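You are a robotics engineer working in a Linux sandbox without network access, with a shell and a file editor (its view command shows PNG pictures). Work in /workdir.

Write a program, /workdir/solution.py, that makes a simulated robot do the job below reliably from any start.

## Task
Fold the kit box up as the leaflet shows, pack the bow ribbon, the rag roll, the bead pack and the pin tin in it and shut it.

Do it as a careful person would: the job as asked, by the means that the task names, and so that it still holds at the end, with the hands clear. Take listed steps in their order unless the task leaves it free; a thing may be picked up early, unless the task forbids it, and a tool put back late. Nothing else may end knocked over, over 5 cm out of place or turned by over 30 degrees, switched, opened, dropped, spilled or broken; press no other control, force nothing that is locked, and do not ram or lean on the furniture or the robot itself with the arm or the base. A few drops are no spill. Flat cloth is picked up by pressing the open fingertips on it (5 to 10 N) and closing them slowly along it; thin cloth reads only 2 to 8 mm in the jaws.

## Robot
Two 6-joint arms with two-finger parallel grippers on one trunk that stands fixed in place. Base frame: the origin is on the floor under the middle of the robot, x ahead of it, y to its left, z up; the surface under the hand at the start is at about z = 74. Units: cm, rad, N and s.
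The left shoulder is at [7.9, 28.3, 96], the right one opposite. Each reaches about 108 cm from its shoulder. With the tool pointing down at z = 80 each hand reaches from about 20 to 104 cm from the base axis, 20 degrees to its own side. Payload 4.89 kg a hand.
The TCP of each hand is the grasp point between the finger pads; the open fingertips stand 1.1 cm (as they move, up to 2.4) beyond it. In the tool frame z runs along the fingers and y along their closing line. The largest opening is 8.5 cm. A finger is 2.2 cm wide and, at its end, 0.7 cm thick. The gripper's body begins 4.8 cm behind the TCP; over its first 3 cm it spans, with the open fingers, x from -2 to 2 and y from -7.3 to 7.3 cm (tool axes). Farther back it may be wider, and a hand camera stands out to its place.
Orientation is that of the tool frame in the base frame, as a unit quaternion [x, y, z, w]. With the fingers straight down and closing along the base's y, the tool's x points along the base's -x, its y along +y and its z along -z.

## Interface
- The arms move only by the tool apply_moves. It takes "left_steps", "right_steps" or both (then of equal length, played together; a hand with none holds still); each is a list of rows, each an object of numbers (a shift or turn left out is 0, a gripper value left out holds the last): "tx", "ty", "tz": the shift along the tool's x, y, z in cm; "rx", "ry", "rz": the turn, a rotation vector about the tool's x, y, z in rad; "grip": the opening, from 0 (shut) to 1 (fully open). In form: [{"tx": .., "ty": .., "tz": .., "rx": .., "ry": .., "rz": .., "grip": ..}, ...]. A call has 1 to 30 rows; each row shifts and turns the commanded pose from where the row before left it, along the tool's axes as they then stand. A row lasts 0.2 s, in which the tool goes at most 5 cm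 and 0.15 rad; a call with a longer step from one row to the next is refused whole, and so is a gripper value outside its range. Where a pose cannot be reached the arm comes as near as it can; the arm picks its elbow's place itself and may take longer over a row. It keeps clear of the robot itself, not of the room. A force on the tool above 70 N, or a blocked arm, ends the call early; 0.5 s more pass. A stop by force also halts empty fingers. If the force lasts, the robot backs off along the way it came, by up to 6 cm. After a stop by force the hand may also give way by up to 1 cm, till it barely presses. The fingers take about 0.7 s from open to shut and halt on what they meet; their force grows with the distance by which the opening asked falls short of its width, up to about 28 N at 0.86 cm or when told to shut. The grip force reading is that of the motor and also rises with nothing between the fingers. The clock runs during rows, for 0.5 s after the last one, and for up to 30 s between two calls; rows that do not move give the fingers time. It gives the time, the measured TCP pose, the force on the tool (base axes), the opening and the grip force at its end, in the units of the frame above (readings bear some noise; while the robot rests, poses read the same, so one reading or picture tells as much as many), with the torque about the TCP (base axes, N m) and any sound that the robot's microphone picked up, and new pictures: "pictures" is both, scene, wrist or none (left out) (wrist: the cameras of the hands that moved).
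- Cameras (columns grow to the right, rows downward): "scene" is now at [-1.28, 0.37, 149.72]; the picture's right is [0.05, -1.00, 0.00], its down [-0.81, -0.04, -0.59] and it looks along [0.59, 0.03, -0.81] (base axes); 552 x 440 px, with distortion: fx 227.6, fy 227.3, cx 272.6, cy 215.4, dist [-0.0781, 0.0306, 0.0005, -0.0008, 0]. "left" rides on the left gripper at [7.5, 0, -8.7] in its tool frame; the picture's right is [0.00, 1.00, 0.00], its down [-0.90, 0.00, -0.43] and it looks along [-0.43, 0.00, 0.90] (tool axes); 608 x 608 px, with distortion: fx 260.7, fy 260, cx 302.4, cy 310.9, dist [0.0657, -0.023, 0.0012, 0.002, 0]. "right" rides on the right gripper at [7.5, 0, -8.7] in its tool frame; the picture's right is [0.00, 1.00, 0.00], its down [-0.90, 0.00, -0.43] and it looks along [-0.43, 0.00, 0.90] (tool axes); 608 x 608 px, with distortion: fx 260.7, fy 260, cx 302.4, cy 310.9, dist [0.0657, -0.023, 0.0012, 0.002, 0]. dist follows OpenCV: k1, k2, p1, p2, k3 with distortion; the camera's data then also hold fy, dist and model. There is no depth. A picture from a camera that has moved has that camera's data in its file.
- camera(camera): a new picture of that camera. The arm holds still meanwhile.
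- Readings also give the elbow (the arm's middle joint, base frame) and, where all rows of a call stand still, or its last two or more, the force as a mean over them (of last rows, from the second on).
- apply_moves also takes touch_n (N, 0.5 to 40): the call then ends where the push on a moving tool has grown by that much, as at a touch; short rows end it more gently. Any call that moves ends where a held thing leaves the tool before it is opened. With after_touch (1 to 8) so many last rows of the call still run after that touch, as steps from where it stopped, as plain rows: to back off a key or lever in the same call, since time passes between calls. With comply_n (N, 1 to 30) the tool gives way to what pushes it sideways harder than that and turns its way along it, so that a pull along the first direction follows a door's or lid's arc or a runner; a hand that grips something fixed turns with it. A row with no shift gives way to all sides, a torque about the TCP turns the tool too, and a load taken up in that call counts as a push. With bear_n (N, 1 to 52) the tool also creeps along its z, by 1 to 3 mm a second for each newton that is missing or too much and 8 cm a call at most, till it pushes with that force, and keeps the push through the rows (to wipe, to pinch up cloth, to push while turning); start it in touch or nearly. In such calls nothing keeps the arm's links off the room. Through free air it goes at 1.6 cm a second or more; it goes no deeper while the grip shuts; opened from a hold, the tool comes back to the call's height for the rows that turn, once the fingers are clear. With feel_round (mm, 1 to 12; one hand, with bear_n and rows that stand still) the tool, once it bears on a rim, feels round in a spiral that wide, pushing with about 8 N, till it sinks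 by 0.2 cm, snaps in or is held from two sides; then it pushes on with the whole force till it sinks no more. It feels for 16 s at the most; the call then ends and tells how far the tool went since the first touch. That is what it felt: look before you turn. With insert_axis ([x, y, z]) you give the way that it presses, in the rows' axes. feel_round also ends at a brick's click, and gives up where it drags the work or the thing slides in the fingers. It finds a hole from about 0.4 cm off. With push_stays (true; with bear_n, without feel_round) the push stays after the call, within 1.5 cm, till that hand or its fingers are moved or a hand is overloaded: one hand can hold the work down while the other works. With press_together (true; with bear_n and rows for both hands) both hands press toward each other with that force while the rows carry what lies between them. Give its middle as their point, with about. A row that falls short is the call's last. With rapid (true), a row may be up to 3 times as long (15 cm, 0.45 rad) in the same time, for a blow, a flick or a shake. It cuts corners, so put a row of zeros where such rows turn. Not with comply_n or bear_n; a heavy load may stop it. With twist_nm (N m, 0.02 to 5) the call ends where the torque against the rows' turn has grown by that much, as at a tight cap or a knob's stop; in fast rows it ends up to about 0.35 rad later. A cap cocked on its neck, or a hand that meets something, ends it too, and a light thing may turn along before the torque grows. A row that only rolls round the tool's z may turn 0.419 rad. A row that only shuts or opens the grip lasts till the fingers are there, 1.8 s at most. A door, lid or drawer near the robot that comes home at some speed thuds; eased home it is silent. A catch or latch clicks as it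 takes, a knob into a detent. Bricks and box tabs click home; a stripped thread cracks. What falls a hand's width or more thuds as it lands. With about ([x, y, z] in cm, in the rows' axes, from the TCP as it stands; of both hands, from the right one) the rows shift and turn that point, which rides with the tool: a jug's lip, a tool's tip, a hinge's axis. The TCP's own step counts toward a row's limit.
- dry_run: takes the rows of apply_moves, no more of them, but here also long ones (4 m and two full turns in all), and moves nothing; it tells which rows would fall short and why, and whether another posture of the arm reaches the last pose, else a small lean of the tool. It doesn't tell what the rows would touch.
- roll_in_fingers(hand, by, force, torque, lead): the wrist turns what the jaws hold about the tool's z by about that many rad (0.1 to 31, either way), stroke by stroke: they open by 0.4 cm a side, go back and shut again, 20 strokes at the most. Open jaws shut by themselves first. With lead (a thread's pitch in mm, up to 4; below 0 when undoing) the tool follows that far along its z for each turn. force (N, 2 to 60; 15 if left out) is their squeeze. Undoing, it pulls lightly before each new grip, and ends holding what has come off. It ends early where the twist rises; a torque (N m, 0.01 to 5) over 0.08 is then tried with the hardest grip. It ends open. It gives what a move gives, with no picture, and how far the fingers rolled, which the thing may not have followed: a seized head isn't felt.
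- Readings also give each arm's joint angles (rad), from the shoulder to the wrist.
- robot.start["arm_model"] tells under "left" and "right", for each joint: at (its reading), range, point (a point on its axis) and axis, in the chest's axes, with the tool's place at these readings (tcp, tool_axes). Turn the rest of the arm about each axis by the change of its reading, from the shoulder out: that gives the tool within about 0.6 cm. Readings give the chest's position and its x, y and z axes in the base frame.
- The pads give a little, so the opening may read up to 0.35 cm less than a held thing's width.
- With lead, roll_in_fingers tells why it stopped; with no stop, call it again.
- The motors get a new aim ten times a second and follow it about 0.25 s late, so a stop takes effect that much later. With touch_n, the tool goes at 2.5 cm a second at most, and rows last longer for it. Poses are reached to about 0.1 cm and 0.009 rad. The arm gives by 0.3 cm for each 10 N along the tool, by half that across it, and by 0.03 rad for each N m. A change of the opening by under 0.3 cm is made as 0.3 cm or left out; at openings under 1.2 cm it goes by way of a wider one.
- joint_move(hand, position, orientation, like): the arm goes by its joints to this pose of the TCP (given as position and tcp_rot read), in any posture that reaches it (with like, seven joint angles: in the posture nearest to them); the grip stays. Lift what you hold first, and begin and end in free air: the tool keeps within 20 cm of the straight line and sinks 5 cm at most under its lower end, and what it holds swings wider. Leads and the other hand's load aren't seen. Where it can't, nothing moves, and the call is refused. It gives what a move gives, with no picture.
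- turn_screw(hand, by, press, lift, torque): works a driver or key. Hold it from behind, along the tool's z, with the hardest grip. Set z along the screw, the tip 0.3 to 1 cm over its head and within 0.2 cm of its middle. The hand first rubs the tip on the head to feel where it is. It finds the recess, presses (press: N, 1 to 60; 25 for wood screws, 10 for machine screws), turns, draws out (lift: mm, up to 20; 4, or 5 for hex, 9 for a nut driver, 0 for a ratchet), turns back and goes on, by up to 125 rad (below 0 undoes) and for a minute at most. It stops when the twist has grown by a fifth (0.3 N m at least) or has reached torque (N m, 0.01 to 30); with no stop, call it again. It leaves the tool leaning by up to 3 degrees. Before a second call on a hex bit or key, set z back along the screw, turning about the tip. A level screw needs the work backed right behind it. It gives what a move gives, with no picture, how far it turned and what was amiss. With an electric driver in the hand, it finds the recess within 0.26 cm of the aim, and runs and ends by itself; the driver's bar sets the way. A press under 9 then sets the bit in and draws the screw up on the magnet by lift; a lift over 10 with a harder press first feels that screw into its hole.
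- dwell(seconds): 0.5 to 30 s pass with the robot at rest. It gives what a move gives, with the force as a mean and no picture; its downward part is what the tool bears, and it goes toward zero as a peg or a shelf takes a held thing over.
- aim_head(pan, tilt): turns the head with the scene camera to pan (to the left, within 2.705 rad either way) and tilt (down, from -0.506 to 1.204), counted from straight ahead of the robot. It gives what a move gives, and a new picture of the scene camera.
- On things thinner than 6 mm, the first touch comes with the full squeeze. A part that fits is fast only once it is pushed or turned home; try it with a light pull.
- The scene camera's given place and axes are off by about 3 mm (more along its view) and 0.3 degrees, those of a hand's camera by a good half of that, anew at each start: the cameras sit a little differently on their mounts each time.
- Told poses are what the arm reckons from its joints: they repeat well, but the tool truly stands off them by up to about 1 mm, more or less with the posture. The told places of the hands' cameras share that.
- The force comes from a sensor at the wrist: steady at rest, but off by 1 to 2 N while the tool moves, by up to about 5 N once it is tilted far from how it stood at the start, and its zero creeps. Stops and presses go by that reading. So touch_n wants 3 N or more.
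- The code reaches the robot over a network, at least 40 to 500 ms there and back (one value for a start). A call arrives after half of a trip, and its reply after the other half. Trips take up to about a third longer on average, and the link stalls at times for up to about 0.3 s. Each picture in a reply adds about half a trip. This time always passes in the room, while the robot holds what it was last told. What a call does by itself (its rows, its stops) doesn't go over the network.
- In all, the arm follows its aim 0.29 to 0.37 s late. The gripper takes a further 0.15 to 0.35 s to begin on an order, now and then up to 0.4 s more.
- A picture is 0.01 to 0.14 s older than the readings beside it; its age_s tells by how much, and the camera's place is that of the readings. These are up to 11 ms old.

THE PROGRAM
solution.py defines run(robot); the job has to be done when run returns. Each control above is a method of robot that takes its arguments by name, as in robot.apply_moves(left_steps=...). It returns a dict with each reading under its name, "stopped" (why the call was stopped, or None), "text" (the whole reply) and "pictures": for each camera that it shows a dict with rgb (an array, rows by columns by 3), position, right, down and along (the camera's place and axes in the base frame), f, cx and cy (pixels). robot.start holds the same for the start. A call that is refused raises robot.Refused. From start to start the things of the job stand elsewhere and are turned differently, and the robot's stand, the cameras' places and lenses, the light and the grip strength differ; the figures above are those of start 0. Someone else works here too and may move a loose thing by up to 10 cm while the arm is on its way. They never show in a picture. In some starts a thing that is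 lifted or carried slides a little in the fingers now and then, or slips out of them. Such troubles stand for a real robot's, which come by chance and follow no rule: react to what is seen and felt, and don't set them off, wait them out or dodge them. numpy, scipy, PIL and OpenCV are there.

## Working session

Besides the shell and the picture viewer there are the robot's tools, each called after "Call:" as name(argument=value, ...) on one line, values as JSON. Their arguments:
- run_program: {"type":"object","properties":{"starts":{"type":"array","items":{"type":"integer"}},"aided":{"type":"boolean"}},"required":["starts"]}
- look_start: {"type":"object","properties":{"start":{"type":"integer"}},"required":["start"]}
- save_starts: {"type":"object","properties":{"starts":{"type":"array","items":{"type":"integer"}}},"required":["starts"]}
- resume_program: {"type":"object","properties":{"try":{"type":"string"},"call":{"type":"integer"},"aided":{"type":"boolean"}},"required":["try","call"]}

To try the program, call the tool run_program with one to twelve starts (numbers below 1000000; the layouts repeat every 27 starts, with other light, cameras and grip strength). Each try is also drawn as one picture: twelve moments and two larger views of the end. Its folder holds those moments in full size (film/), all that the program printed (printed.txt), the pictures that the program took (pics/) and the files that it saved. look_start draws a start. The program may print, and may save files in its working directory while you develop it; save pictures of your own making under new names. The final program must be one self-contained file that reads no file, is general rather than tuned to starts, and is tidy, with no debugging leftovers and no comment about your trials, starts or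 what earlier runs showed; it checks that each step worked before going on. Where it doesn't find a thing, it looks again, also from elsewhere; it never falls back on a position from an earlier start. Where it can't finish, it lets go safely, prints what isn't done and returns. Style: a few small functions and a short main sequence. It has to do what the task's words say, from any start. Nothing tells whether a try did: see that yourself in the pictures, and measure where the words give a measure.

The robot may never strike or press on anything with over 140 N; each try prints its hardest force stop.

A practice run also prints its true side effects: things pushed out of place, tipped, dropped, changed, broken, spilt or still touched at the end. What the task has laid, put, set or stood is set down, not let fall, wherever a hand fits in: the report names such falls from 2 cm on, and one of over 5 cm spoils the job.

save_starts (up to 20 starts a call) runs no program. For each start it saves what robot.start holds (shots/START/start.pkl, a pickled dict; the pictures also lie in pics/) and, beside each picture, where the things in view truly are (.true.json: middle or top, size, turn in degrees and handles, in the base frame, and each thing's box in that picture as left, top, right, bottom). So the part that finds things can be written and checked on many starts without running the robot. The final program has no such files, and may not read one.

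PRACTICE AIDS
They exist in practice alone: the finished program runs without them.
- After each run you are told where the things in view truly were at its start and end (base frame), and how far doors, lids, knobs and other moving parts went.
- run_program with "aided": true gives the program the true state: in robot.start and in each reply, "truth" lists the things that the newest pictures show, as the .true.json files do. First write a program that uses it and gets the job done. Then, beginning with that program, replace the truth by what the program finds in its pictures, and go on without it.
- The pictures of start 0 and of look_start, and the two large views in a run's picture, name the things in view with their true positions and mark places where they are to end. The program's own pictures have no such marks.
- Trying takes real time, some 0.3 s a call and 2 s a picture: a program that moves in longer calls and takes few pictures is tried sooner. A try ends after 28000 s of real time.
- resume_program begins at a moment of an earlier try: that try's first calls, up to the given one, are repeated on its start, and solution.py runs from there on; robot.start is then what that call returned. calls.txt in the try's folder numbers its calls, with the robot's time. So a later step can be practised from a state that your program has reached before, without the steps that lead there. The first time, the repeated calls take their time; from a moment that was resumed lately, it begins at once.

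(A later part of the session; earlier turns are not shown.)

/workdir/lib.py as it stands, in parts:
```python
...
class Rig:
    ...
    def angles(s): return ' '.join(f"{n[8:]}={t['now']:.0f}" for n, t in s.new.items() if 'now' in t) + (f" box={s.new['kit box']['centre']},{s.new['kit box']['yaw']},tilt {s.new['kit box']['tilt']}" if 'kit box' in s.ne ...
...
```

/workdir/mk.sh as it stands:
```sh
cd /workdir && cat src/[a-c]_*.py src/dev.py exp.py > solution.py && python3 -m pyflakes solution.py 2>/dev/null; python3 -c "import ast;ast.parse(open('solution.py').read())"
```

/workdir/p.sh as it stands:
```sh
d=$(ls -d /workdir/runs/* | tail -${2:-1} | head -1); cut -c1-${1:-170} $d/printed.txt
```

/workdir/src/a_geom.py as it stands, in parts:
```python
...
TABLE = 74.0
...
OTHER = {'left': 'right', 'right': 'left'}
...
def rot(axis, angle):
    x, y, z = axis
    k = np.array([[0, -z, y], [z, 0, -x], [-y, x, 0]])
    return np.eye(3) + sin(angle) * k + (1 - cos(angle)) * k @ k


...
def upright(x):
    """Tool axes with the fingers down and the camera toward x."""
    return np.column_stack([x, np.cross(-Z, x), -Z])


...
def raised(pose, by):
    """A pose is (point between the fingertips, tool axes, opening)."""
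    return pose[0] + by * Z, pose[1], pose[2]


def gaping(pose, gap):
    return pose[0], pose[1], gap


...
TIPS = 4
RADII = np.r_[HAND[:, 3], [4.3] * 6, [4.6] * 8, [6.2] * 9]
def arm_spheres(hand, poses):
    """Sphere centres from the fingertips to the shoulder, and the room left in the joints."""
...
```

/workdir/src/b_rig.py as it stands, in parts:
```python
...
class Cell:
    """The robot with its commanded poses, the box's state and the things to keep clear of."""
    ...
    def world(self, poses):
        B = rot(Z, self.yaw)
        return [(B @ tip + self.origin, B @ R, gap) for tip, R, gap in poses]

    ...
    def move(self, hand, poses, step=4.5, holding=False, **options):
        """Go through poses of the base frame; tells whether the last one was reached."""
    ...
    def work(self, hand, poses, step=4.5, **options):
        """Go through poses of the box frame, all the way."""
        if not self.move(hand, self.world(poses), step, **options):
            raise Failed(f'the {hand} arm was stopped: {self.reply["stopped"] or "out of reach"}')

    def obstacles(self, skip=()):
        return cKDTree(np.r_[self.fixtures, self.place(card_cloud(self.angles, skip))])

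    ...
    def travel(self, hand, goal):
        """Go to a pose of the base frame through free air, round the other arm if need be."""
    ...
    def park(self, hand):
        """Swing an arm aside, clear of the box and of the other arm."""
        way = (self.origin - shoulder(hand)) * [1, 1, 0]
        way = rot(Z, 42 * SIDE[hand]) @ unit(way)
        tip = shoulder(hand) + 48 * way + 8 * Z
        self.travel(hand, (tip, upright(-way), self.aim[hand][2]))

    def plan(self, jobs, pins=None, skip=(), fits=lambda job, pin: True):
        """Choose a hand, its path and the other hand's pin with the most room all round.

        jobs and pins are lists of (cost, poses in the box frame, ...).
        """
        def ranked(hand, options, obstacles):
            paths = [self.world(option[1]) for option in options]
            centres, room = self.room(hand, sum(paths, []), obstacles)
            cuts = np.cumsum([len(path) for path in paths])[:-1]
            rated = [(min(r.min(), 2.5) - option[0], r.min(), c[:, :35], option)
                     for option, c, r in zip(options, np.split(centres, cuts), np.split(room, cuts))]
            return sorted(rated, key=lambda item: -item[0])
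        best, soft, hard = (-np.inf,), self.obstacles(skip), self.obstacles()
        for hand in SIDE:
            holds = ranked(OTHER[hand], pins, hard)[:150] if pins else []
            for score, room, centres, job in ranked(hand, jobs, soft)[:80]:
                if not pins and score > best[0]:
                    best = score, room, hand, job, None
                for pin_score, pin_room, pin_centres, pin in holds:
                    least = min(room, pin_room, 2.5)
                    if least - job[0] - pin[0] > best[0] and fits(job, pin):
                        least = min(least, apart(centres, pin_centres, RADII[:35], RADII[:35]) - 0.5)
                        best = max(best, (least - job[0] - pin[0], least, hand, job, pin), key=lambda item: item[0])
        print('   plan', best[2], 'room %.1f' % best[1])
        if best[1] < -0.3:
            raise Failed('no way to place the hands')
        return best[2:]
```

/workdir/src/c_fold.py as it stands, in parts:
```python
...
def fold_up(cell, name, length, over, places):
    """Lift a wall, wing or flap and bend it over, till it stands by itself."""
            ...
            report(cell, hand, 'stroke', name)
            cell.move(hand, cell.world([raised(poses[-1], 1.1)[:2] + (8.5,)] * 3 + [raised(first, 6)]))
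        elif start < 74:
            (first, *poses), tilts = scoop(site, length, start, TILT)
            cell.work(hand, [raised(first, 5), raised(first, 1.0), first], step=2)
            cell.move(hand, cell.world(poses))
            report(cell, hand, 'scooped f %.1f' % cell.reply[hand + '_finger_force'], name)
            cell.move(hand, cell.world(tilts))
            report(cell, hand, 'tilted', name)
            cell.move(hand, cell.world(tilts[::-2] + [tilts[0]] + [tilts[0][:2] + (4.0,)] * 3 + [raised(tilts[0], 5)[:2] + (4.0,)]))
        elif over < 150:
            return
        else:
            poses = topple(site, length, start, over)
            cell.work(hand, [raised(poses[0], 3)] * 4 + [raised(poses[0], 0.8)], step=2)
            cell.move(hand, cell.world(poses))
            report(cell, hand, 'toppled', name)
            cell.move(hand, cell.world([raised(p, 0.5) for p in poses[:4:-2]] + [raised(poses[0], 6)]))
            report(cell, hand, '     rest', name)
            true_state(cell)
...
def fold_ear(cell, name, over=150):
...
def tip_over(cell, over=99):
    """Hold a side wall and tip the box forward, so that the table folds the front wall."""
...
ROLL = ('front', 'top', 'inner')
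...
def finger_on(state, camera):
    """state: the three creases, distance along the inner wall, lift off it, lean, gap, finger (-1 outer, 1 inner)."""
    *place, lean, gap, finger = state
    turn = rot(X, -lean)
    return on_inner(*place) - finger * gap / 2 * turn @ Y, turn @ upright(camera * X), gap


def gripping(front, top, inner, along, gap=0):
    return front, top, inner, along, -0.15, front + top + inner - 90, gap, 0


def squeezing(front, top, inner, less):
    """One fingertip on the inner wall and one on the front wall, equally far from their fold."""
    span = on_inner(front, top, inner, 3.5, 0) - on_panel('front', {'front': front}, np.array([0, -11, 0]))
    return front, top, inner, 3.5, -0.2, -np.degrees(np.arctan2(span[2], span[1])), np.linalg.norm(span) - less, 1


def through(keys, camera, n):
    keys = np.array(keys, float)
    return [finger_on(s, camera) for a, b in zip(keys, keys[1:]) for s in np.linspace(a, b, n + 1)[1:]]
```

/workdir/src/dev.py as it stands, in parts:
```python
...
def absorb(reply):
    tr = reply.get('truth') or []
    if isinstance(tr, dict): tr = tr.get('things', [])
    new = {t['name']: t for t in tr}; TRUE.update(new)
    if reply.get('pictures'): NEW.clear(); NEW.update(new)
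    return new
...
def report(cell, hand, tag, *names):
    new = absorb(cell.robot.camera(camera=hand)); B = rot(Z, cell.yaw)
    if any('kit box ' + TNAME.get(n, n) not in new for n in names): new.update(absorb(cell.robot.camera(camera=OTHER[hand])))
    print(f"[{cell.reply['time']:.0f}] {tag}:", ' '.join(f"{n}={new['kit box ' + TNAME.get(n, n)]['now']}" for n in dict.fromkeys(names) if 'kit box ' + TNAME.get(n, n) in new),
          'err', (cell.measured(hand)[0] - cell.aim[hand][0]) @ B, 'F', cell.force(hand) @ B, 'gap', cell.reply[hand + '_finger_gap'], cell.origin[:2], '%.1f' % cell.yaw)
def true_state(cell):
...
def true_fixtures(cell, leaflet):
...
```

```bash
cd /workdir && python - <<'E'
s=open('src/c_fold.py').read()
s=s.replace("""            report(cell, hand, 'tilted', name)
""","""            report(cell, hand, 'tilted', name)
            if over < 150:
                cell.robot.dwell(seconds=30)
""")
open('src/c_fold.py','w').write(s)
s=open('src/b_rig.py').read()
s=s.replace("""        if best[1] < -0.3:
""","""        if best[1] < 0.5: explain(self, best[2], self.world(best[3][1]), soft)
        if best[1] < -0.3:
""")
open('src/b_rig.py','w').write(s)
open('src/dev.py','a').write('''def explain(cell, hand, poses, obstacles):
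    centres, joints = arm_spheres(hand, poses)
    things = obstacles.query(centres[:, :35], distance_upper_bound=12)[0] - RADII[:35]; things[:, :TIPS] += 1
    table = centres[:, TIPS:, 2] - RADII[TIPS:] - TABLE
    print('      joints', joints, 'things', things.min(1), things.argmin(1), 'table', table.min(1))
''')
E
cat > exp.py <<'E'
LEAD, SINK, TILT, EDGE = 0.4, 0.5, 149, 1.7
def run(robot):
    cell = Cell(robot); absorb(robot.start); absorb(robot.camera(camera='scene')); true_state(cell); true_fixtures(cell, (103.5, 10.9, -40))
    print(cell.origin, cell.yaw)
    for name in ('left side', 'right side'):
        fold_up(cell, name, 5.35, 140, (0, -3, 3))
    for name in ('left front ear', 'right front ear', 'left back ear', 'right back ear'):
        try: fold_ear(cell, name)
        except Failed as e: print(e)
    tip_over(cell)
E
sh mk.sh
```

```text
(no output)
```

Call:
run_program(starts=[14], aided=true)

```text
start 14: the program ran to its end; ended at 294 s after 84 calls; force stops 0; side effects: none; picture: runs/047_start14/film.png
truly, at the start (base frame, cm): kit box middle [69.3, -9.6, 74.1], turned -134.0 degrees; bow ribbon middle [44.9, 9.8, 76.1], turned -54.0 degrees; kit box inside top [69.4, -9.7, 74.3], turned -134.0 degrees; rag roll middle [51.8, 14.8, 76.2], turned -54.0 degrees; bead pack middle [58.5, 19.6, 76.1], turned -54.0 degrees; pin tin middle [65.2, 24.4, 76.0], turned -54.0 degrees; kit box right front ear middle [52.0, -10.7, 74.1], turned to -0.0 degrees (shut 90.0, open 0.0); kit box right side middle [60.4, -18.8, 74.1], turned to -0.0 degrees (shut 90.0, open 0.0); kit box front wall middle [60.8, -1.4, 74.1], turned to -0.0 degrees (shut 90.0, open 0.0); kit box wall top middle [58.6, 0.7, 74.1], turned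 to -0.0 degrees (shut 90.0, open 0.0); kit box right back ear middle [68.9, -26.9, 74.1], turned to 0.0 degrees (shut 90.0, open 0.0); goods board middle [55.1, 17.1, 74.4], turned -54.0 degrees; kit box inner wall middle [56.5, 2.7, 74.1], turned to -0.0 degrees (shut 90.0, open 0.0); kit box back wall middle [77.8, -17.8, 74.1], turned to -0.0 degrees (shut 90.0, open 0.0); kit box left front ear middle [69.7, 7.8, 74.1], turned to -0.0 degrees (shut 90.0, open 0.0); kit box left side middle [78.2, -0.3, 74.1], turned to 0.0 degrees (shut 90.0, open 0.0)
truly, at the end (base frame, cm): kit box middle [69.0, -9.3, 74.2], turned -134.0 degrees; bow ribbon middle [44.9, 10.0, 76.1], turned -53.0 degrees; kit box inside top [69.2, -9.4, 74.3], turned -134.0 degrees; rag roll middle [51.7, 15.1, 76.2], turned -54.0 degrees; bead pack middle [58.3, 19.9, 76.1], turned -54.0 degrees; pin tin middle [65.1, 24.8, 76.0], turned -54.0 degrees; kit box right side middle [61.8, -16.7, 76.8], turned to 84.9 degrees (shut 90.0, open 0.0); kit box right back ear middle [70.6, -21.1, 77.0], turned to 80.0 degrees (shut 90.0, open 0.0); kit box right front ear middle [57.1, -8.2, 77.0], turned to 80.5 degrees (shut 90.0, open 0.0); kit box front wall middle [60.9, -1.5, 75.8], turned to 38.8 degrees (shut 90.0, open 0.0); kit box back wall middle [77.6, -17.5, 74.2], turned to -0.0 degrees (shut 90.0, open 0.0); kit box wall top middle [59.3, 0.2, 77.7], turned to 0.0 degrees (shut 90.0, open 0.0); kit box inner wall middle [57.6, 1.7, 79.5], turned to -0.0 degrees (shut 90.0, open 0.0); kit box left back ear middle [81.1, -10.2, 77.2], turned to 79.8 degrees (shut 90.0, open 0.0); kit box left front ear middle [67.6, 2.7, 77.2], turned to 79.9 degrees (shut 90.0, open 0.0); kit box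 left side middle [76.3, -1.7, 76.8], turned to 81.9 degrees (shut 90.0, open 0.0)
truly, parts that move: kit box right front ear turns from 90 (shut) to 0 (open) degrees: -0 at the start, -16.3 to 149.2 on the way, 80.5 at the end; kit box right side turns from 90 (shut) to 0 (open) degrees: -0 at the start, -0 to 143.3 on the way, 84.9 at the end; kit box front wall turns from 90 (shut) to 0 (open) degrees: -0 at the start, -0 to 80.3 on the way, 38.8 at the end; kit box wall top turns from 90 (shut) to 0 (open) degrees: -0 at the start, -0 to -0 on the way, 0 at the end; kit box right back ear turns from 90 (shut) to 0 (open) degrees: 0 at the start, -16.6 to 149.1 on the way, 80 at the end; kit box inner wall turns from 90 (shut) to 0 (open) degrees: -0 at the start, -0.1 to -0 on the way, -0 at the end; kit box back wall turns from 90 (shut) to 0 (open) degrees: -0 at the start, -2 to 0.9 on the way, -0 at the end; kit box left front ear turns from 90 (shut) to 0 (open) degrees: -0 at the start, -15.6 to 149.6 on the way, 79.9 at the end
0.08] F [-0.41  0.72 -1.  ] gap 8.51 [69.07 -9.81] -133.5
[55] scooped f 12.2: left side=86.2 err [-0.02  0.    0.27] F [-0.44 -0.41  4.1 ] gap 0.4 [ 68.99 -10.  ] -133.3
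[60] tilted: left side=140.6 err [-0.13  0.04  0.48] F [-4.29  0.9  10.1 ] gap 0.55 [ 68.99 -10.  ] -133.3
[96]      rest: left side=85.5 err [ 0.01 -0.03  0.02] F [ 0.07 -0.07 -0.2 ] gap 4.0 [ 68.99 -10.  ] -133.3
   plan left room 0.7
[108] stroke: right side=32.0 err [-0.1   0.11  0.89] F [ 0.46 -1.5  13.4 ] gap 7.13 [68.98 -9.99] -133.5
[111]      rest: right side=11.8 err [-0.01 -0.03  0.05] F [ 0.01  0.28 -0.8 ] gap 8.51 [68.98 -9.99] -133.5
[119] stroke: right side=45.2 err [-0.17  0.13  0.8 ] F [ 0.54 -0.86 13.2 ] gap 6.89 [69.07 -9.92] -133.6
[122]      rest: right side=20.7 err [-0.06  0.02  0.03] F [-0.14  0.   -0.2 ] gap 8.47 [69.07 -9.92] -133.6
[134] scooped f 9.4: right side=86.2 err [-0.02 -0.    0.29] F [ 0.96 -1.29  4.2 ] gap 0.4 [69.22 -9.74] -133.8
[138] tilted: right side=140.6 err [0.08 0.09 0.52] F [ 3.2  -2.75  9.  ] gap 0.53 [69.22 -9.74] -133.8
[175]      rest: right side=85.6 err [-0.    0.02  0.08] F [ 0.    0.14 -0.7 ] gap 4.0 [69.22 -9.74] -133.8
   plan left room 6.1
[189] roll: left front ear=149.5 left side=86.1 err [0.01 0.05 0.12] F [ 0.48 -0.93  1.4 ] gap 0.33 [69.21 -9.6 ] -133.8
[195]    rest: left front ear=80.9 left side=85.1 err [ 0.05 -0.02  0.08] F [-0.85  0.02 -0.8 ] gap 2.99 [69.21 -9.6 ] -133.8
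   plan left room 5.0
[210] roll: right front ear=149.1 right side=85.9 err [0.07 0.01 0.11] F [0.01 0.28 0.6 ] gap 0.33 [69.39 -9.69] -132.9
[216]    rest: right front ear=80.9 right side=85.3 err [-0.01  0.03  0.07] F [-0.49  0.23 -0.4 ] gap 2.99 [69.39 -9.69] -132.9
   plan right room 1.8
[237] roll: left back ear=147.7 left side=86.0 err [0.06 0.05 0.1 ] F [0.24 1.2  1.6 ] gap 0.33 [69.4  -9.93] -133.8
[242]    rest: left back ear=80.2 left side=85.2 err [ 0.02 -0.01  0.04] F [ 0.08  0.35 -0.5 ] gap 2.99 [69.4  -9.93] -133.8
   plan right room 6.1
[259] roll: right back ear=148.9 right side=85.9 err [0.02 0.   0.02] F [-0.57  0.13  0.3 ] gap 0.29 [69.31 -9.48] -135.8
[264]    rest: right back ear=80.3 right side=85.3 err [ 0.05 -0.02  0.02] F [ 0.13  0.57 -0.3 ] gap 2.99 [69.31 -9.48] -135.8
   plan right room 4.0
[284] tipped: front=80.3 top=-0.0 inner=-0.1 err [-0.1  -0.05  1.02] F [ 6.49 -2.29 22.4 ] gap 0.33 [69.06 -9.44] -134.7
[293]    rest: front=38.8 top=0.0 inner=-0.0 err [0.01 0.16 0.1 ] F [-0.48  2.05 -0.8 ] gap 2.99 [69.06 -9.44] -134.7
```

```bash
cd /workdir && sh p.sh 200 | head -14; tail -2 $(ls -d runs/* | tail -1)/calls.txt
```

```text
[69.3  -9.59 74.  ] -133.93637942907284
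   plan left room 0.7
[16] stroke: left side=28.1 err [-0.01  0.13  0.84] F [-2.96  0.48 14.9 ] gap 7.15 [69.3  -9.59] -133.9
[19]      rest: left side=9.8 err [-0.02 -0.04  0.03] F [ 0.36  0.21 -0.6 ] gap 8.51 [69.3  -9.59] -133.9
[27] stroke: left side=39.2 err [-0.03  0.07  0.91] F [-2.25 -2.28 15.3 ] gap 6.93 [69.18 -9.68] -133.7
[30]      rest: left side=16.8 err [-0.02  0.03  0.02] F [ 0.21  0.07 -0.2 ] gap 8.51 [69.18 -9.68] -133.7
[38] stroke: left side=47.0 err [-0.15  0.06  0.88] F [-5.7  -1.69 16.3 ] gap 6.69 [69.07 -9.81] -133.5
[40]      rest: left side=22.1 err [-0.01 -0.02  0.08] F [-0.41  0.72 -1.  ] gap 8.51 [69.07 -9.81] -133.5
[55] scooped f 12.2: left side=86.2 err [-0.02  0.    0.27] F [-0.44 -0.41  4.1 ] gap 0.4 [ 68.99 -10.  ] -133.3
[60] tilted: left side=140.6 err [-0.13  0.04  0.48] F [-4.29  0.9  10.1 ] gap 0.55 [ 68.99 -10.  ] -133.3
[96]      rest: left side=85.5 err [ 0.01 -0.03  0.02] F [ 0.07 -0.07 -0.2 ] gap 4.0 [ 68.99 -10.  ] -133.3
   plan left room 0.7
[108] stroke: right side=32.0 err [-0.1   0.11  0.89] F [ 0.46 -1.5  13.4 ] gap 7.13 [68.98 -9.99] -133.5
[111]      rest: right side=11.8 err [-0.01 -0.03  0.05] F [ 0.01  0.28 -0.8 ] gap 8.51 [68.98 -9.99] -133.5
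83 293.2 s apply_moves
84 293.6 s camera
```

```bash
cd /workdir && ls runs/047*/pics | tail -12; python -c "
import cv2,numpy as np,glob
d=sorted(glob.glob('runs/*'))[-1]
f=sorted(glob.glob(d+'/pics/*.png'))[-4:]
print(f)
ims=[cv2.resize(cv2.imread(n),(608,608)) for n in f]
cv2.imwrite('m1.png',np.vstack([np.hstack(ims[:2]),np.hstack(ims[2:])]))"; ls runs/047*/film; tail -14 runs/047*/calls.txt
```

```text
088_right.json
088_right.png
090_right.json
090_right.png
097_right.json
097_right.png
099_right.json
099_right.png
105_right.json
105_right.png
109_right.json
109_right.png
['runs/047_start14/pics/097_right.png', 'runs/047_start14/pics/099_right.png', 'runs/047_start14/pics/105_right.png', 'runs/047_start14/pics/109_right.png']
00_0s.png
01_8s.png
02_27s.png
03_38s.png
04_60s.png
05_98s.png
06_121s.png
07_170s.png
08_201s.png
09_231s.png
10_273s.png
11_294s.png
71 248.9 s apply_moves
72 252.8 s apply_moves
73 258.7 s apply_moves
74 259.1 s camera
75 264.4 s apply_moves
76 264.9 s camera
77 266.5 s apply_moves
78 273.4 s apply_moves
79 277.0 s apply_moves
80 283.5 s apply_moves
81 284.0 s camera
82 291.7 s apply_moves
83 293.2 s apply_moves
84 293.6 s camera
```

View /workdir/m1.png

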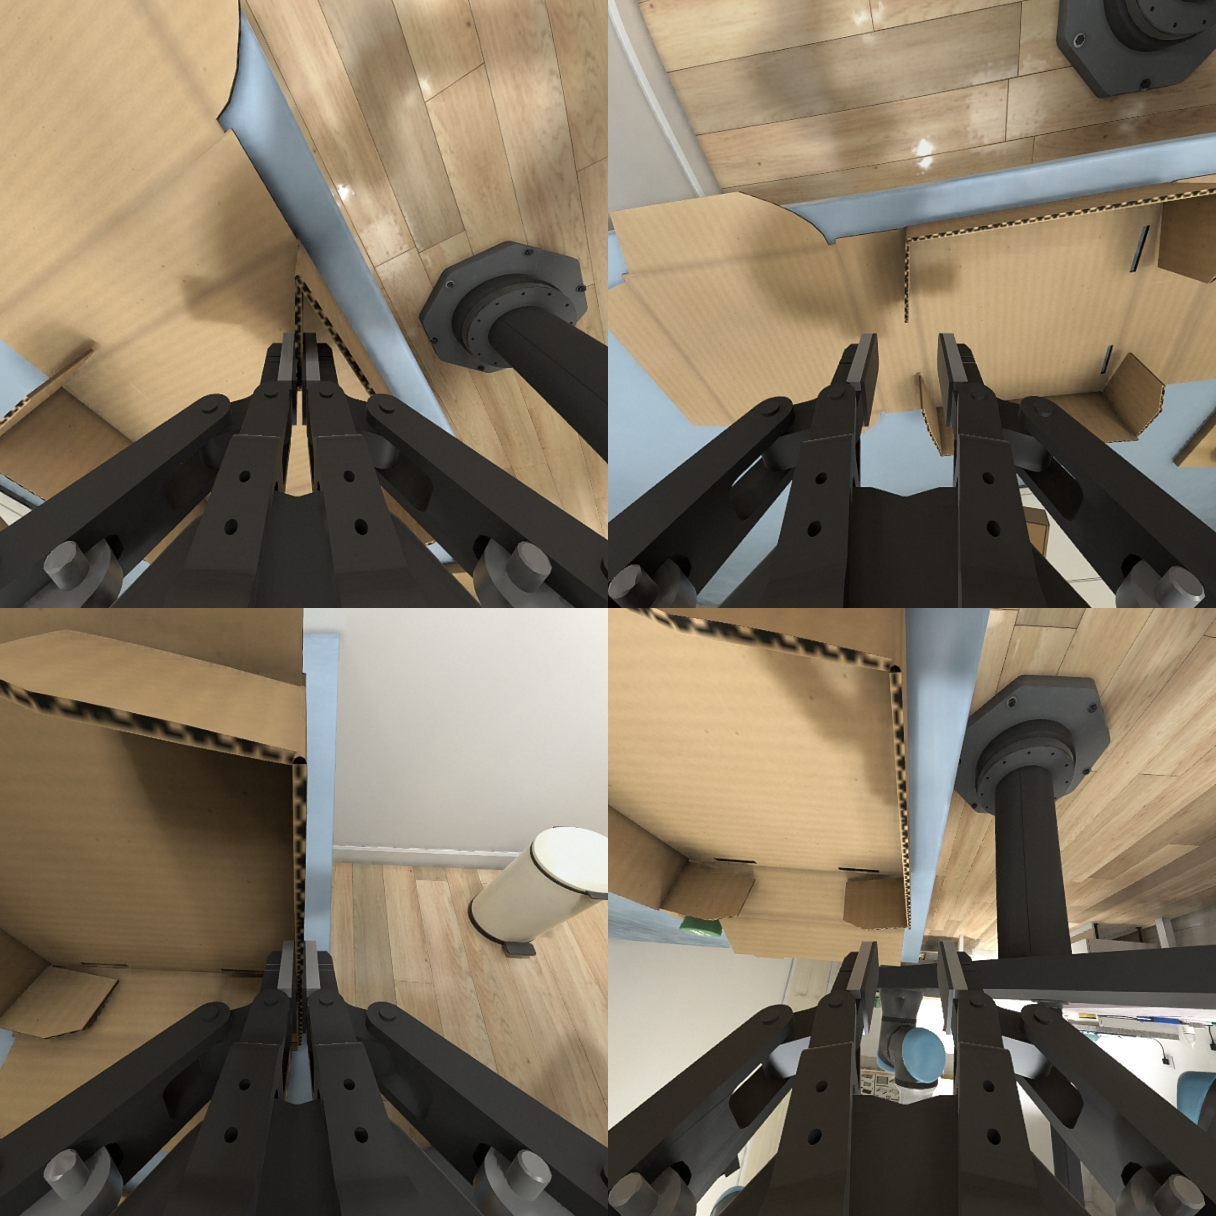

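```bash
cd /workdir && cat > exp.py <<'E'
LEAD, SINK, TILT, EDGE = 0.4, 0.5, 149, 1.7
def true_state2(cell):
    import copy
    c = copy.copy(cell); c.angles = dict(cell.angles); true_state(c); print('      slid', ((c.origin - cell.origin) @ rot(Z, cell.yaw))[:2], '%.1f' % (c.yaw - cell.yaw))

def roll_in(cell, hand, camera):
    f, t, i = [cell.angles[n] for n in ROLL]
    def go(tag, keys, n):
        cell.move(hand, cell.world(through(keys, camera, n))); report(cell, hand, tag, *ROLL, 'left front ear', 'right front ear', 'left side'); true_state2(cell)
    cell.park(OTHER[hand])
    cell.travel(hand, cell.world([finger_on(gripping(f, t, i, 9, 3), camera)])[0])
    cell.work(hand, [finger_on(gripping(f, t, i, 3.3, 3), camera)] + [finger_on(gripping(f, t, i, 3.3), camera)] * 5, step=2)
    k = [gripping(f, t, i, 3.3), gripping(90, 11, 11, 3.3), gripping(92, 20, 43, 3.3)]
    go('up', k[:2], 12); go('over', k[1:], 10)
    k = [(92, 20, 43, 3.3, 0, 65, 0.3, -1), (92, 20, 45, 3.3, 0, 64, 3.0, -1), (92, 20, 55, 3.3, 0, 20, 3, -1), (92, 20, 60, 3.3, 0, -15, 3, -1),
         (92, 20, 60, 3.5, 0, -15, 0, -1), (92, 20, 60, 3.5, 0, 0, 0, 1), (92, 20, 60, 3.5, 0, -2, 3, 1), (92, 25, 63, 3.5, 0, 0, 3, 1)]
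    for a, b, tag, n in zip(k, k[1:], 'open swing upright shut rock spread level'.split(), (8, 10, 8, 10, 5, 10, 2)):
        go(tag, [a, b], n)
    k = [(92, 25, 63, 0.5, 0, 0, 3, -1), (91, 55, 49, 0.5, -0.4, 15, 3, -1), (90, 90, 25, 0.5, -0.8, 25, 3, -1), (90, 90, 25, 0.5, -1.3, 25, 3, -1), (90, 60, 30, 0.5, 0, 0, 3, -1)]
    for a, b, tag, n in zip(k, k[1:], 'press1 press2 press3 back'.split(), (6, 6, 3, 8)):
        go(tag, [a, b], n)

def run(robot):
    cell = Cell(robot); absorb(robot.start); absorb(robot.camera(camera='scene')); true_state(cell); true_fixtures(cell, (103.5, 10.9, -40))
    print(cell.origin, cell.yaw, cell.angles)
    roll_in(cell, 'right', 1)
E
sh mk.sh
```

```text
(no output)
```

Call:
resume_program(try="047_start14", call=84, aided=true)

```text
start 14: the program ran to its end; ended at 357 s after 33 calls; force stops 0; side effects: kit inner is still touched; picture: runs/048_start14/film.png
truly, at the start (base frame, cm): kit box middle [69.3, -9.6, 74.1], turned -134.0 degrees; bow ribbon middle [44.9, 9.8, 76.1], turned -54.0 degrees; kit box inside top [69.4, -9.7, 74.3], turned -134.0 degrees; rag roll middle [51.8, 14.8, 76.2], turned -54.0 degrees; bead pack middle [58.5, 19.6, 76.1], turned -54.0 degrees; pin tin middle [65.2, 24.4, 76.0], turned -54.0 degrees; kit box right front ear middle [52.0, -10.7, 74.1], turned to -0.0 degrees (shut 90.0, open 0.0); kit box right side middle [60.4, -18.8, 74.1], turned to -0.0 degrees (shut 90.0, open 0.0); kit box front wall middle [60.8, -1.4, 74.1], turned to -0.0 degrees (shut 90.0, open 0.0); kit box wall top middle [58.6, 0.7, 74.1], turned to -0.0 degrees (shut 90.0, open 0.0); kit box right back ear middle [68.9, -26.9, 74.1], turned to 0.0 degrees (shut 90.0, open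 0.0); goods board middle [55.1, 17.1, 74.4], turned -54.0 degrees; kit box inner wall middle [56.5, 2.7, 74.1], turned to -0.0 degrees (shut 90.0, open 0.0); kit box back wall middle [77.8, -17.8, 74.1], turned to -0.0 degrees (shut 90.0, open 0.0); kit box left front ear middle [69.7, 7.8, 74.1], turned to -0.0 degrees (shut 90.0, open 0.0); kit box left side middle [78.2, -0.3, 74.1], turned to 0.0 degrees (shut 90.0, open 0.0)
truly, at the end (base frame, cm): kit box middle [69.6, -9.9, 74.1], turned -134.0 degrees; bow ribbon middle [44.9, 10.0, 76.1], turned -53.0 degrees; kit box inside top [69.7, -10.0, 74.3], turned -134.0 degrees; rag roll middle [51.7, 15.1, 76.2], turned -54.0 degrees; bead pack middle [58.3, 19.9, 76.1], turned -54.0 degrees; pin tin middle [65.1, 24.8, 76.0], turned -54.0 degrees; kit box inner wall middle [65.0, -5.4, 79.7], turned to 14.9 degrees (shut 90.0, open 0.0); kit box wall top middle [62.9, -3.4, 79.5], turned to 77.9 degrees (shut 90.0, open 0.0); kit box front wall middle [62.8, -3.3, 76.8], turned to 84.7 degrees (shut 90.0, open 0.0); kit box left front ear middle [68.3, 1.6, 76.9], turned to 89.1 degrees (shut 90.0, open 0.0); kit box right front ear middle [58.1, -9.0, 76.9], turned to 89.1 degrees (shut 90.0, open 0.0); kit box left side middle [76.7, -2.5, 76.8], turned to 87.5 degrees (shut 90.0, open 0.0); kit box right side middle [62.5, -17.2, 76.8], turned to 87.5 degrees (shut 90.0, open 0.0); kit box left back ear middle [81.4, -11.1, 76.9], turned to 79.6 degrees (shut 90.0, open 0.0); kit box right back ear middle [71.2, -21.7, 76.9], turned to 79.7 degrees (shut 90.0, open 0.0); kit box back wall middle [78.1, -18.1, 74.1], turned to 0.0 degrees (shut 90.0, open 0.0)
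truly, parts that move: kit box right front ear turns from 90 (shut) to 0 (open) degrees: -0 at the start, -16.3 to 149.2 on the way, 89.1 at the end; kit box right side turns from 90 (shut) to 0 (open) degrees: -0 at the start, -0 to 143.3 on the way, 87.5 at the end; kit box front wall turns from 90 (shut) to 0 (open) degrees: -0 at the start, -0 to 91.6 on the way, 84.7 at the end; kit box wall top turns from 90 (shut) to 0 (open) degrees: -0 at the start, -0 to 96.9 on the way, 77.9 at the end; kit box right back ear turns from 90 (shut) to 0 (open) degrees: 0 at the start, -16.6 to 149.1 on the way, 79.7 at the end; kit box inner wall turns from 90 (shut) to 0 (open) degrees: -0 at the start, -0.1 to 26.6 on the way, 14.9 at the end; kit box back wall turns from 90 (shut) to 0 (open) degrees: -0 at the start, -2 to 0.9 on the way, 0 at the end; kit box left front ear turns from 90 (shut) to 0 (open) degrees: -0 at the start, -15.6 to 149.6 on the way, 89.1 at the end
.9
      slid [0.03 0.09] -0.1
[321] open: front=91.1 top=41.7 inner=19.3 left front ear=96.7 right front ear=96.0 left side=80.6 err [-0.1   0.09  0.02] F [-0.44  3.05  2.9 ] gap 3.12 [69.04 -9.26] -133.9
      slid [0.   0.24] -0.0
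[325] swing: front=91.2 top=46.8 inner=18.3 left front ear=97.9 right front ear=97.0 left side=80.8 err [-0.09  0.08  0.13] F [0.88 1.54 3.9 ] gap 3.08 [69.04 -9.26] -133.9
      slid [-0.    0.38] -0.0
[328] upright: front=91.6 top=48.9 inner=20.1 left front ear=98.7 right front ear=99.7 left side=81.2 err [-0.11  0.02  0.23] F [-0.22 -0.63  6.3 ] gap 3.08 [69.04 -9.26] -133.9
      slid [-0.01  0.41] -0.1
[333] shut: front=87.5 top=55.2 inner=20.9 left front ear=93.0 right front ear=93.0 left side=82.0 err [-0.13  0.17  0.16] F [-0.62  1.07  4.3 ] gap 0.0 [69.04 -9.26] -133.9
      slid [0.01 0.73] -0.1
   ! right stopped in row 3 (right hand): the held thing left the tool; the commanded pose is now the measured one
[337] rock: front=88.5 top=55.7 inner=20.2 left front ear=94.6 right front ear=94.6 left side=82.2 err [-0.06  0.09  0.11] F [-1.33  0.8   4.  ] gap 0.0 [69.04 -9.26] -133.9
      slid [0.03 0.74] -0.2
[340] spread: front=89.5 top=57.0 inner=17.9 left front ear=96.0 right front ear=96.0 left side=82.8 err [-0.03  0.11  0.09] F [1.44 1.1  4.  ] gap 3.08 [69.04 -9.26] -133.9
      slid [0.06 0.82] -0.0
[342] level: front=89.6 top=59.9 inner=22.5 left front ear=96.3 right front ear=96.3 left side=83.4 err [-0.02  0.12  0.19] F [-1.32  1.23  5.7 ] gap 3.08 [69.04 -9.26] -133.9
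      slid [0.06 0.82] -0.1
[346] press1: front=88.2 top=83.1 inner=26.4 left front ear=91.5 right front ear=91.5 left side=88.2 err [-0.03  0.05  0.14] F [0.03 1.84 4.4 ] gap 3.08 [69.04 -9.26] -133.9
      slid [0.06 0.81] -0.1
[349] press2: front=87.9 top=96.8 inner=25.0 left front ear=89.6 right front ear=89.6 left side=90.1 err [-0.04  0.24  0.78] F [ 1.52  1.88 20.8 ] gap 3.08 [69.04 -9.26] -133.9
      slid [0.04 0.8 ] -0.1
[352] press3: front=87.8 top=96.9 inner=24.1 left front ear=89.5 right front ear=89.5 left side=90.1 err [-0.05  0.41  1.21] F [ 3.21  5.32 29.5 ] gap 3.19 [69.04 -9.26] -133.9
      slid [0.03 0.76] -0.1
   ! right stopped in row 8 (right hand): the held thing left the tool; the commanded pose is now the measured one
[356] back: front=84.7 top=77.9 inner=14.9 left front ear=89.1 right front ear=89.1 left side=87.5 err [ 0.03 -0.01 -0.02] F [-0.22 -0.49  0.6 ] gap 2.88 [69.04 -9.26] -133.9
      slid [0.07 0.82] -0.1
```

```bash
cd /workdir && sh p.sh 200 | head -12; tail -2 $(ls -d runs/* | tail -1)/calls.txt
```

```text
[69.04 -9.26 74.  ] -133.93159644799312 {'base': 0.0, 'front': 38.8, 'top': 0.0, 'inner': -0.0, 'back': -0.0, 'lid': 0.0, 'flap': 0.0, 'left side': 81.9, 'left wing': 0.0, 'left front ear': 79.9, 'lef
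[314] up: front=87.3 top=11.7 inner=11.7 left front ear=89.0 right front ear=89.1 left side=80.5 err [-0.08  0.06 -0.06] F [-0.26  1.    0.1 ] gap 0.33 [69.04 -9.26] -133.9
      slid [0.   0.46] -0.1
[318] over: front=91.1 top=40.9 inner=21.5 left front ear=96.6 right front ear=95.6 left side=80.5 err [-0.05  0.05 -0.05] F [-0.1   2.26  0.5 ] gap 0.33 [69.04 -9.26] -133.9
      slid [0.03 0.09] -0.1
[321] open: front=91.1 top=41.7 inner=19.3 left front ear=96.7 right front ear=96.0 left side=80.6 err [-0.1   0.09  0.02] F [-0.44  3.05  2.9 ] gap 3.12 [69.04 -9.26] -133.9
      slid [0.   0.24] -0.0
[325] swing: front=91.2 top=46.8 inner=18.3 left front ear=97.9 right front ear=97.0 left side=80.8 err [-0.09  0.08  0.13] F [0.88 1.54 3.9 ] gap 3.08 [69.04 -9.26] -133.9
      slid [-0.    0.38] -0.0
[328] upright: front=91.6 top=48.9 inner=20.1 left front ear=98.7 right front ear=99.7 left side=81.2 err [-0.11  0.02  0.23] F [-0.22 -0.63  6.3 ] gap 3.08 [69.04 -9.26] -133.9
      slid [-0.01  0.41] -0.1
[333] shut: front=87.5 top=55.2 inner=20.9 left front ear=93.0 right front ear=93.0 left side=82.0 err [-0.13  0.17  0.16] F [-0.62  1.07  4.3 ] gap 0.0 [69.04 -9.26] -133.9
116 356.2 s apply_moves
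117 356.6 s camera
```

```bash
cd /workdir && cat > exp.py <<'E'
LEAD, SINK, TILT, EDGE = 0.4, 0.5, 149, 1.7
def true_state2(cell):
    import copy
    c = copy.copy(cell); c.angles = dict(cell.angles); true_state(c); print('      slid', ((c.origin - cell.origin) @ rot(Z, cell.yaw))[:2], '%.1f' % (c.yaw - cell.yaw))

def roll_in(cell, hand, camera):
    f, t, i = [cell.angles[n] for n in ROLL]
    def go(tag, keys, n):
        cell.move(hand, cell.world(through(keys, camera, n))); report(cell, hand, tag, *ROLL, 'left front ear', 'left side'); true_state2(cell)
    cell.park(OTHER[hand])
    cell.travel(hand, cell.world([finger_on(gripping(f, t, i, 9, 3), camera)])[0])
    cell.work(hand, [finger_on(gripping(f, t, i, 3.3, 3), camera)] + [finger_on(gripping(f, t, i, 3.3), camera)] * 5, step=2)
    k = [gripping(f, t, i, 3.3), gripping(88, 12, 12, 3.3), gripping(91, 35, 29, 3.3)]
    go('up', k[:2], 12); go('over', k[1:], 10)
    k = [(91, 35, 29, 3.3, 0, 65, 0.3, -1), (91, 36, 30, 3.3, 0, 64, 3.0, -1), (91, 42, 33, 3.3, 0, 20, 3, -1), (91, 45, 35, 3.3, 0, -15, 3, -1),
         (91, 45, 35, 3.3, 0, -15, 0, -1), (91, 45, 35, 3.3, 0, 0, 0, 1), (91, 45, 38, 3.3, 0, -2, 3, 1),
         (90, 90, 25, 3.3, -0.3, 18, 3, 1), (90, 70, 15, 3.3, 0, 0, 3, 1), (90, 70, 15, 3.3, 0, -2, 6.5, 1), (90, 72, 16, 3.3, 0, -35, 6.5, 1),
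         squeezing(90, 76, 18, 0.2), squeezing(90, 90, 35, 0.5), squeezing(90, 90, 60, 0.5), squeezing(90, 90, 80, 0.5), (90, 90, 90, 3.5, -0.5, 0, 0, 1)]
    print(np.array(k))
    for a, b, tag, n in zip(k, k[1:], 'open swing upright shut rock spread press back wide lean touch down1 down2 down3 down4'.split(), (8, 10, 8, 10, 5, 10, 10, 8, 10, 8, 4, 8, 8, 6, 6)):
        go(tag, [a, b], n)
    end = finger_on(k[-1], camera)
    cell.move(hand, cell.world([end] * 3 + [raised(end, -0.8)] * 3)); report(cell, hand, 'pinch', *ROLL, 'left front ear', 'left side')
    op = gaping(end, 5)
    cell.move(hand, cell.world([end] + [op] * 4 + [raised(op, 9)])); report(cell, hand, '  rest', *ROLL, 'left front ear', 'right front ear', 'left side', 'right side')

def run(robot):
    cell = Cell(robot); absorb(robot.start); absorb(robot.camera(camera='scene')); true_state(cell); true_fixtures(cell, (103.5, 10.9, -40))
    roll_in(cell, 'right', 1)
E
sh mk.sh
```

```text
(no output)
```

Call:
resume_program(try="047_start14", call=84, aided=true)

```text
start 14: the program ran to its end; ended at 383 s after 47 calls; force stops 0; side effects: none; picture: runs/049_start14/film.png
truly, at the start (base frame, cm): kit box middle [69.3, -9.6, 74.1], turned -134.0 degrees; bow ribbon middle [44.9, 9.8, 76.1], turned -54.0 degrees; kit box inside top [69.4, -9.7, 74.3], turned -134.0 degrees; rag roll middle [51.8, 14.8, 76.2], turned -54.0 degrees; bead pack middle [58.5, 19.6, 76.1], turned -54.0 degrees; pin tin middle [65.2, 24.4, 76.0], turned -54.0 degrees; kit box right front ear middle [52.0, -10.7, 74.1], turned to -0.0 degrees (shut 90.0, open 0.0); kit box right side middle [60.4, -18.8, 74.1], turned to -0.0 degrees (shut 90.0, open 0.0); kit box front wall middle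 [60.8, -1.4, 74.1], turned to -0.0 degrees (shut 90.0, open 0.0); kit box wall top middle [58.6, 0.7, 74.1], turned to -0.0 degrees (shut 90.0, open 0.0); kit box right back ear middle [68.9, -26.9, 74.1], turned to 0.0 degrees (shut 90.0, open 0.0); goods board middle [55.1, 17.1, 74.4], turned -54.0 degrees; kit box inner wall middle [56.5, 2.7, 74.1], turned to -0.0 degrees (shut 90.0, open 0.0); kit box back wall middle [77.8, -17.8, 74.1], turned to -0.0 degrees (shut 90.0, open 0.0); kit box left front ear middle [69.7, 7.8, 74.1], turned to -0.0 degrees (shut 90.0, open 0.0); kit box left side middle [78.2, -0.3, 74.1], turned to 0.0 degrees (shut 90.0, open 0.0)
truly, at the end (base frame, cm): kit box middle [68.7, -8.8, 74.2], turned -134.0 degrees; bow ribbon middle [44.9, 10.0, 76.1], turned -53.0 degrees; kit box inside top [68.8, -8.9, 74.3], turned -134.0 degrees; rag roll middle [51.7, 15.1, 76.2], turned -54.0 degrees; bead pack middle [58.3, 19.9, 76.1], turned -54.0 degrees; pin tin middle [65.1, 24.8, 76.0], turned -54.0 degrees; kit box inner wall middle [61.6, -1.9, 80.1], turned to 51.4 degrees (shut 90.0, open 0.0); kit box wall top middle [59.8, -0.2, 78.7], turned to 50.8 degrees (shut 90.0, open 0.0); kit box front wall middle [60.9, -1.3, 76.3], turned to 52.4 degrees (shut 90.0, open 0.0); kit box right front ear middle [57.0, -7.8, 77.0], turned to 84.1 degrees (shut 90.0, open 0.0); kit box left front ear middle [67.3, 2.9, 77.0], turned to 84.1 degrees (shut 90.0, open 0.0); kit box right side middle [61.5, -16.2, 76.8], turned to 85.8 degrees (shut 90.0, open 0.0); kit box left side middle [75.9, -1.3, 76.8], turned to 85.7 degrees (shut 90.0, open 0.0); kit box right back ear middle [70.2, -20.7, 77.0], turned to 79.5 degrees (shut 90.0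, open 0.0); kit box left back ear middle [80.6, -9.9, 77.0], turned to 79.4 degrees (shut 90.0, open 0.0); kit box back wall middle [77.2, -17.0, 74.2], turned to -0.0 degrees (shut 90.0, open 0.0)
truly, parts that move: kit box right front ear turns from 90 (shut) to 0 (open) degrees: -0 at the start, -0 to 99.4 on the way, 84.1 at the end; kit box right side turns from 90 (shut) to 0 (open) degrees: -0 at the start, -0 to 90 on the way, 85.8 at the end; kit box front wall turns from 90 (shut) to 0 (open) degrees: -0 at the start, -0 to 91.5 on the way, 52.4 at the end; kit box wall top turns from 90 (shut) to 0 (open) degrees: -0 at the start, -0 to 93.3 on the way, 50.8 at the end; kit box right back ear turns from 90 (shut) to 0 (open) degrees: 0 at the start, 0 to 80 on the way, 79.5 at the end; kit box inner wall turns from 90 (shut) to 0 (open) degrees: -0 at the start, -0 to 90.2 on the way, 51.4 at the end; kit box back wall turns from 90 (shut) to 0 (open) degrees: -0 at the start, -0.3 to 0.1 on the way, -0 at the end; kit box left front ear turns from 90 (shut) to 0 (open) degrees: -0 at the start, -0 to 98.8 on the way, 84.1 at the end
: front=85.9 top=65.4 inner=18.3 left front ear=91.4 left side=83.9 err [-0.05 -0.05  0.09] F [0.58 0.7  3.9 ] gap 3.12 [69.04 -9.26] -133.9
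      slid [-0.01  0.66] -0.1
[345] press: front=87.0 top=93.3 inner=20.4 left front ear=89.4 left side=89.4 err [-0.03  0.13  0.66] F [ 0.85  3.87 16.3 ] gap 3.04 [69.04 -9.26] -133.9
      slid [-0.02  0.64] -0.0
   ! right stopped in row 8 (right hand): the held thing left the tool; the commanded pose is now the measured one
[349] back: front=83.1 top=76.4 inner=14.7 left front ear=88.9 left side=87.0 err [-0.03 -0.01  0.03] F [0.43 0.13 1.1 ] gap 2.93 [69.04 -9.26] -133.9
      slid [-0.03  0.72] -0.1
[353] wide: front=76.3 top=81.0 inner=15.1 left front ear=87.9 left side=86.3 err [-0.04  0.03  0.06] F [0.87 0.97 2.1 ] gap 6.56 [69.04 -9.26] -133.9
      slid [-0.01  1.04] -0.0
[356] lean: front=74.8 top=81.5 inner=15.7 left front ear=87.7 left side=86.2 err [-0.04 -0.01  0.16] F [1.28 0.54 2.7 ] gap 6.6 [69.04 -9.26] -133.9
      slid [-0.   1.1] -0.1
[359] touch: front=76.4 top=84.6 inner=20.0 left front ear=89.6 left side=88.4 err [-0.04  0.01  0.15] F [ 1.27 -0.31  4.3 ] gap 5.48 [69.04 -9.26] -133.9
      slid [0.  1.1] -0.0
   ! right stopped in row 8 (right hand): the held thing left the tool; the commanded pose is now the measured one
   ! right stopped in row 1 (right hand): the held thing left the tool; the commanded pose is now the measured one
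[366] down1: front=85.1 top=66.6 inner=70.1 left front ear=89.3 left side=89.7 err [ 0.04 -0.04 -0.04] F [-0.41  1.    3.1 ] gap 3.63 [69.04 -9.26] -133.9
      slid [0.06 0.43] -0.1
[370] down2: front=88.4 top=83.4 inner=75.1 left front ear=89.5 left side=89.6 err [-0.02  0.02 -0.16] F [0.23 1.2  1.6 ] gap 2.24 [69.04 -9.26] -133.9
      slid [-0.02  0.34] -0.0
[373] down3: front=88.8 top=85.0 inner=80.1 left front ear=89.5 left side=89.6 err [-0.01  0.04  0.06] F [-0.46  1.92  4.7 ] gap 1.85 [69.04 -9.26] -133.9
      slid [-0.03  0.01] 0.1
[376] down4: front=88.8 top=82.4 inner=83.9 left front ear=89.5 left side=89.5 err [-0.04  0.11  0.09] F [1.04 2.81 7.4 ] gap 1.8 [69.04 -9.26] -133.9
      slid [-0.01 -0.32] -0.0
[379] pinch: front=89.0 top=78.3 inner=90.2 left front ear=89.6 left side=88.5 err [-0.06  0.02  0.9 ] F [ 5.3  -0.31 25.4 ] gap 1.65 [69.04 -9.26] -133.9
[382]   rest: front=52.4 top=50.8 inner=51.4 left front ear=84.1 right front ear=84.1 left side=85.7 right side=85.8 err [ 0.02  0.08 -0.17] F [-0.27  0.43 -0.3 ] gap 5.04 [69.04 -9.26] -133.9
```

```bash
cd /workdir && sh p.sh 200 | head -38; tail -2 $(ls -d runs/* | tail -1)/calls.txt
```

```text
[314] up: front=86.4 top=11.9 inner=12.2 left front ear=88.8 left side=80.5 err [-0.13  0.06  0.02] F [-0.56  0.58  0.3 ] gap 0.33 [69.04 -9.26] -133.9
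      slid [-0.    0.35] -0.1
[318] over: front=91.1 top=42.8 inner=19.8 left front ear=97.0 left side=80.6 err [-0.09  0.05 -0.  ] F [ 0.26  2.61 -0.2 ] gap 0.33 [69.04 -9.26] -133.9
      slid [0.   0.06] -0.1
[[ 91.    35.    29.     3.3    0.    65.     0.3   -1.  ]
 [ 91.    36.    30.     3.3    0.    64.     3.    -1.  ]
 [ 91.    42.    33.     3.3    0.    20.     3.    -1.  ]
 [ 91.    45.    35.     3.3    0.   -15.     3.    -1.  ]
 [ 91.    45.    35.     3.3    0.   -15.     0.    -1.  ]
 [ 91.    45.    35.     3.3    0.     0.     0.     1.  ]
 [ 91.    45.    38.     3.3    0.    -2.     3.     1.  ]
 [ 90.    90.    25.     3.3   -0.3   18.     3.     1.  ]
 [ 90.    70.    15.     3.3    0.     0.     3.     1.  ]
 [ 90.    70.    15.     3.3    0.    -2.     6.5    1.  ]
 [ 90.    72.    16.     3.3    0.   -35.     6.5    1.  ]
 [ 90.    76.    18.     3.5   -0.2  -39.31   5.37   1.  ]
 [ 90.    90.    35.     3.5   -0.2  -22.61   3.6    1.  ]
 [ 90.    90.    60.     3.5   -0.2  -10.53   2.26   1.  ]
 [ 90.    90.    80.     3.5   -0.2   -1.42   1.09   1.  ]
 [ 90.    90.    90.     3.5   -0.5    0.     0.     1.  ]]
[321] open: front=91.1 top=43.7 inner=17.5 left front ear=97.1 left side=80.7 err [-0.07  0.06  0.09] F [-0.23  2.69  3.  ] gap 3.12 [69.04 -9.26] -133.9
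      slid [0.02 0.22] -0.0
[325] swing: front=91.4 top=48.2 inner=17.2 left front ear=98.3 left side=80.9 err [-0.09  0.07  0.21] F [1.01 0.83 4.2 ] gap 3.08 [69.04 -9.26] -133.9
      slid [-0.01  0.33] -0.1
[328] upright: front=91.5 top=50.6 inner=19.7 left front ear=98.8 left side=81.6 err [-0.11 -0.01  0.31] F [-0.58 -0.56  6.3 ] gap 3.08 [69.04 -9.26] -133.9
      slid [-0.02  0.34] -0.1
[332] shut: front=86.5 top=58.2 inner=19.8 left front ear=91.9 left side=82.4 err [-0.11  0.18  0.25] F [-0.18  1.49  5.5 ] gap 0.0 [69.04 -9.26] -133.9
      slid [-0.02  0.65] -0.1
   ! right stopped in row 4 (right hand): the held thing left the tool; the commanded pose is now the measured one
[337] rock: front=85.6 top=60.8 inner=19.9 left front ear=90.7 left side=82.9 err [-0.1   0.01  0.17] F [-0.97  0.87  4.3 ] gap 0.0 [69.04 -9.26] -133.9
      slid [-0.03  0.63] -0.1
[341] spread: front=85.9 top=65.4 inner=18.3 left front ear=91.4 left side=83.9 err [-0.05 -0.05  0.09] F [0.58 0.7  3.9 ] gap 3.12 [69.04 -9.26] -133.9
      slid [-0.01  0.66] -0.1
[345] press: front=87.0 top=93.3 inner=20.4 left front ear=89.4 left side=89.4 err [-0.03  0.13  0.66] F [ 0.85  3.87 16.3 ] gap 3.04 [69.04 -9.26] -133.9
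      slid [-0.02  0.64] -0.0
   ! right stopped in row 8 (right hand): the held thing left the tool; the commanded pose is now the measured one
[349] back: front=83.1 top=76.4 inner=14.7 left front ear=88.9 left side=87.0 err [-0.03 -0.01  0.03] F [0.43 0.13 1.1 ] gap 2.93 [69.04 -9.26] -133.9
      slid [-0.03  0.72] -0.1
130 382.0 s apply_moves
131 382.4 s camera
```

```bash
cd /workdir && cp exp.py exp_roll3.py; tail -9 runs/049*/calls.txt; python - <<'E'
s=open('exp.py').read()
s=s[:s.index('def run(robot)')]+'''
def run(robot):
    cell = Cell(robot); absorb(robot.start); absorb(robot.camera(camera='scene'))
    cell.origin = np.array([69.04, -9.26, 74]); cell.yaw = -133.9
    hand = 'right'
    def at(z, gap, lean=0, y=-8.82): return np.array([0, y + max(gap - 1, 0) / 2, z]), rot(X, -lean) @ upright(X), gap
    def go(tag, poses):
        cell.move(hand, cell.world(poses)); report(cell, hand, tag + ' f %.0f' % cell.reply['right_finger_force'], *ROLL, 'left side')
    go('open', [at(2.2, 3.2)] * 4)
    go('low', [at(0.9, 3.2)] * 4)
    go('shut', [at(0.8, g) for g in (2.8, 2.4, 2, 1.6, 1.2, 0, 0, 0, 0, 0, 0)])
    for lean in (-6, 0, 5, 0):
        go(f'lean {lean}', [at(0.8, 0, lean)] * 3)
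    go('push', [at(0.0, 0, 0)] * 3)
    go('rest', [at(0.8, 0, 0)] + [at(0.8, 5, 0, -10.8)] * 4 + [at(9, 5, 0, -10.8)])
'''
open('exp.py','w').write(s)
E
sh mk.sh
```

```text
123 369.9 s camera
124 373.0 s apply_moves
125 373.4 s camera
126 375.9 s apply_moves
127 376.3 s camera
128 378.8 s apply_moves
129 379.2 s camera
130 382.0 s apply_moves
131 382.4 s camera
```

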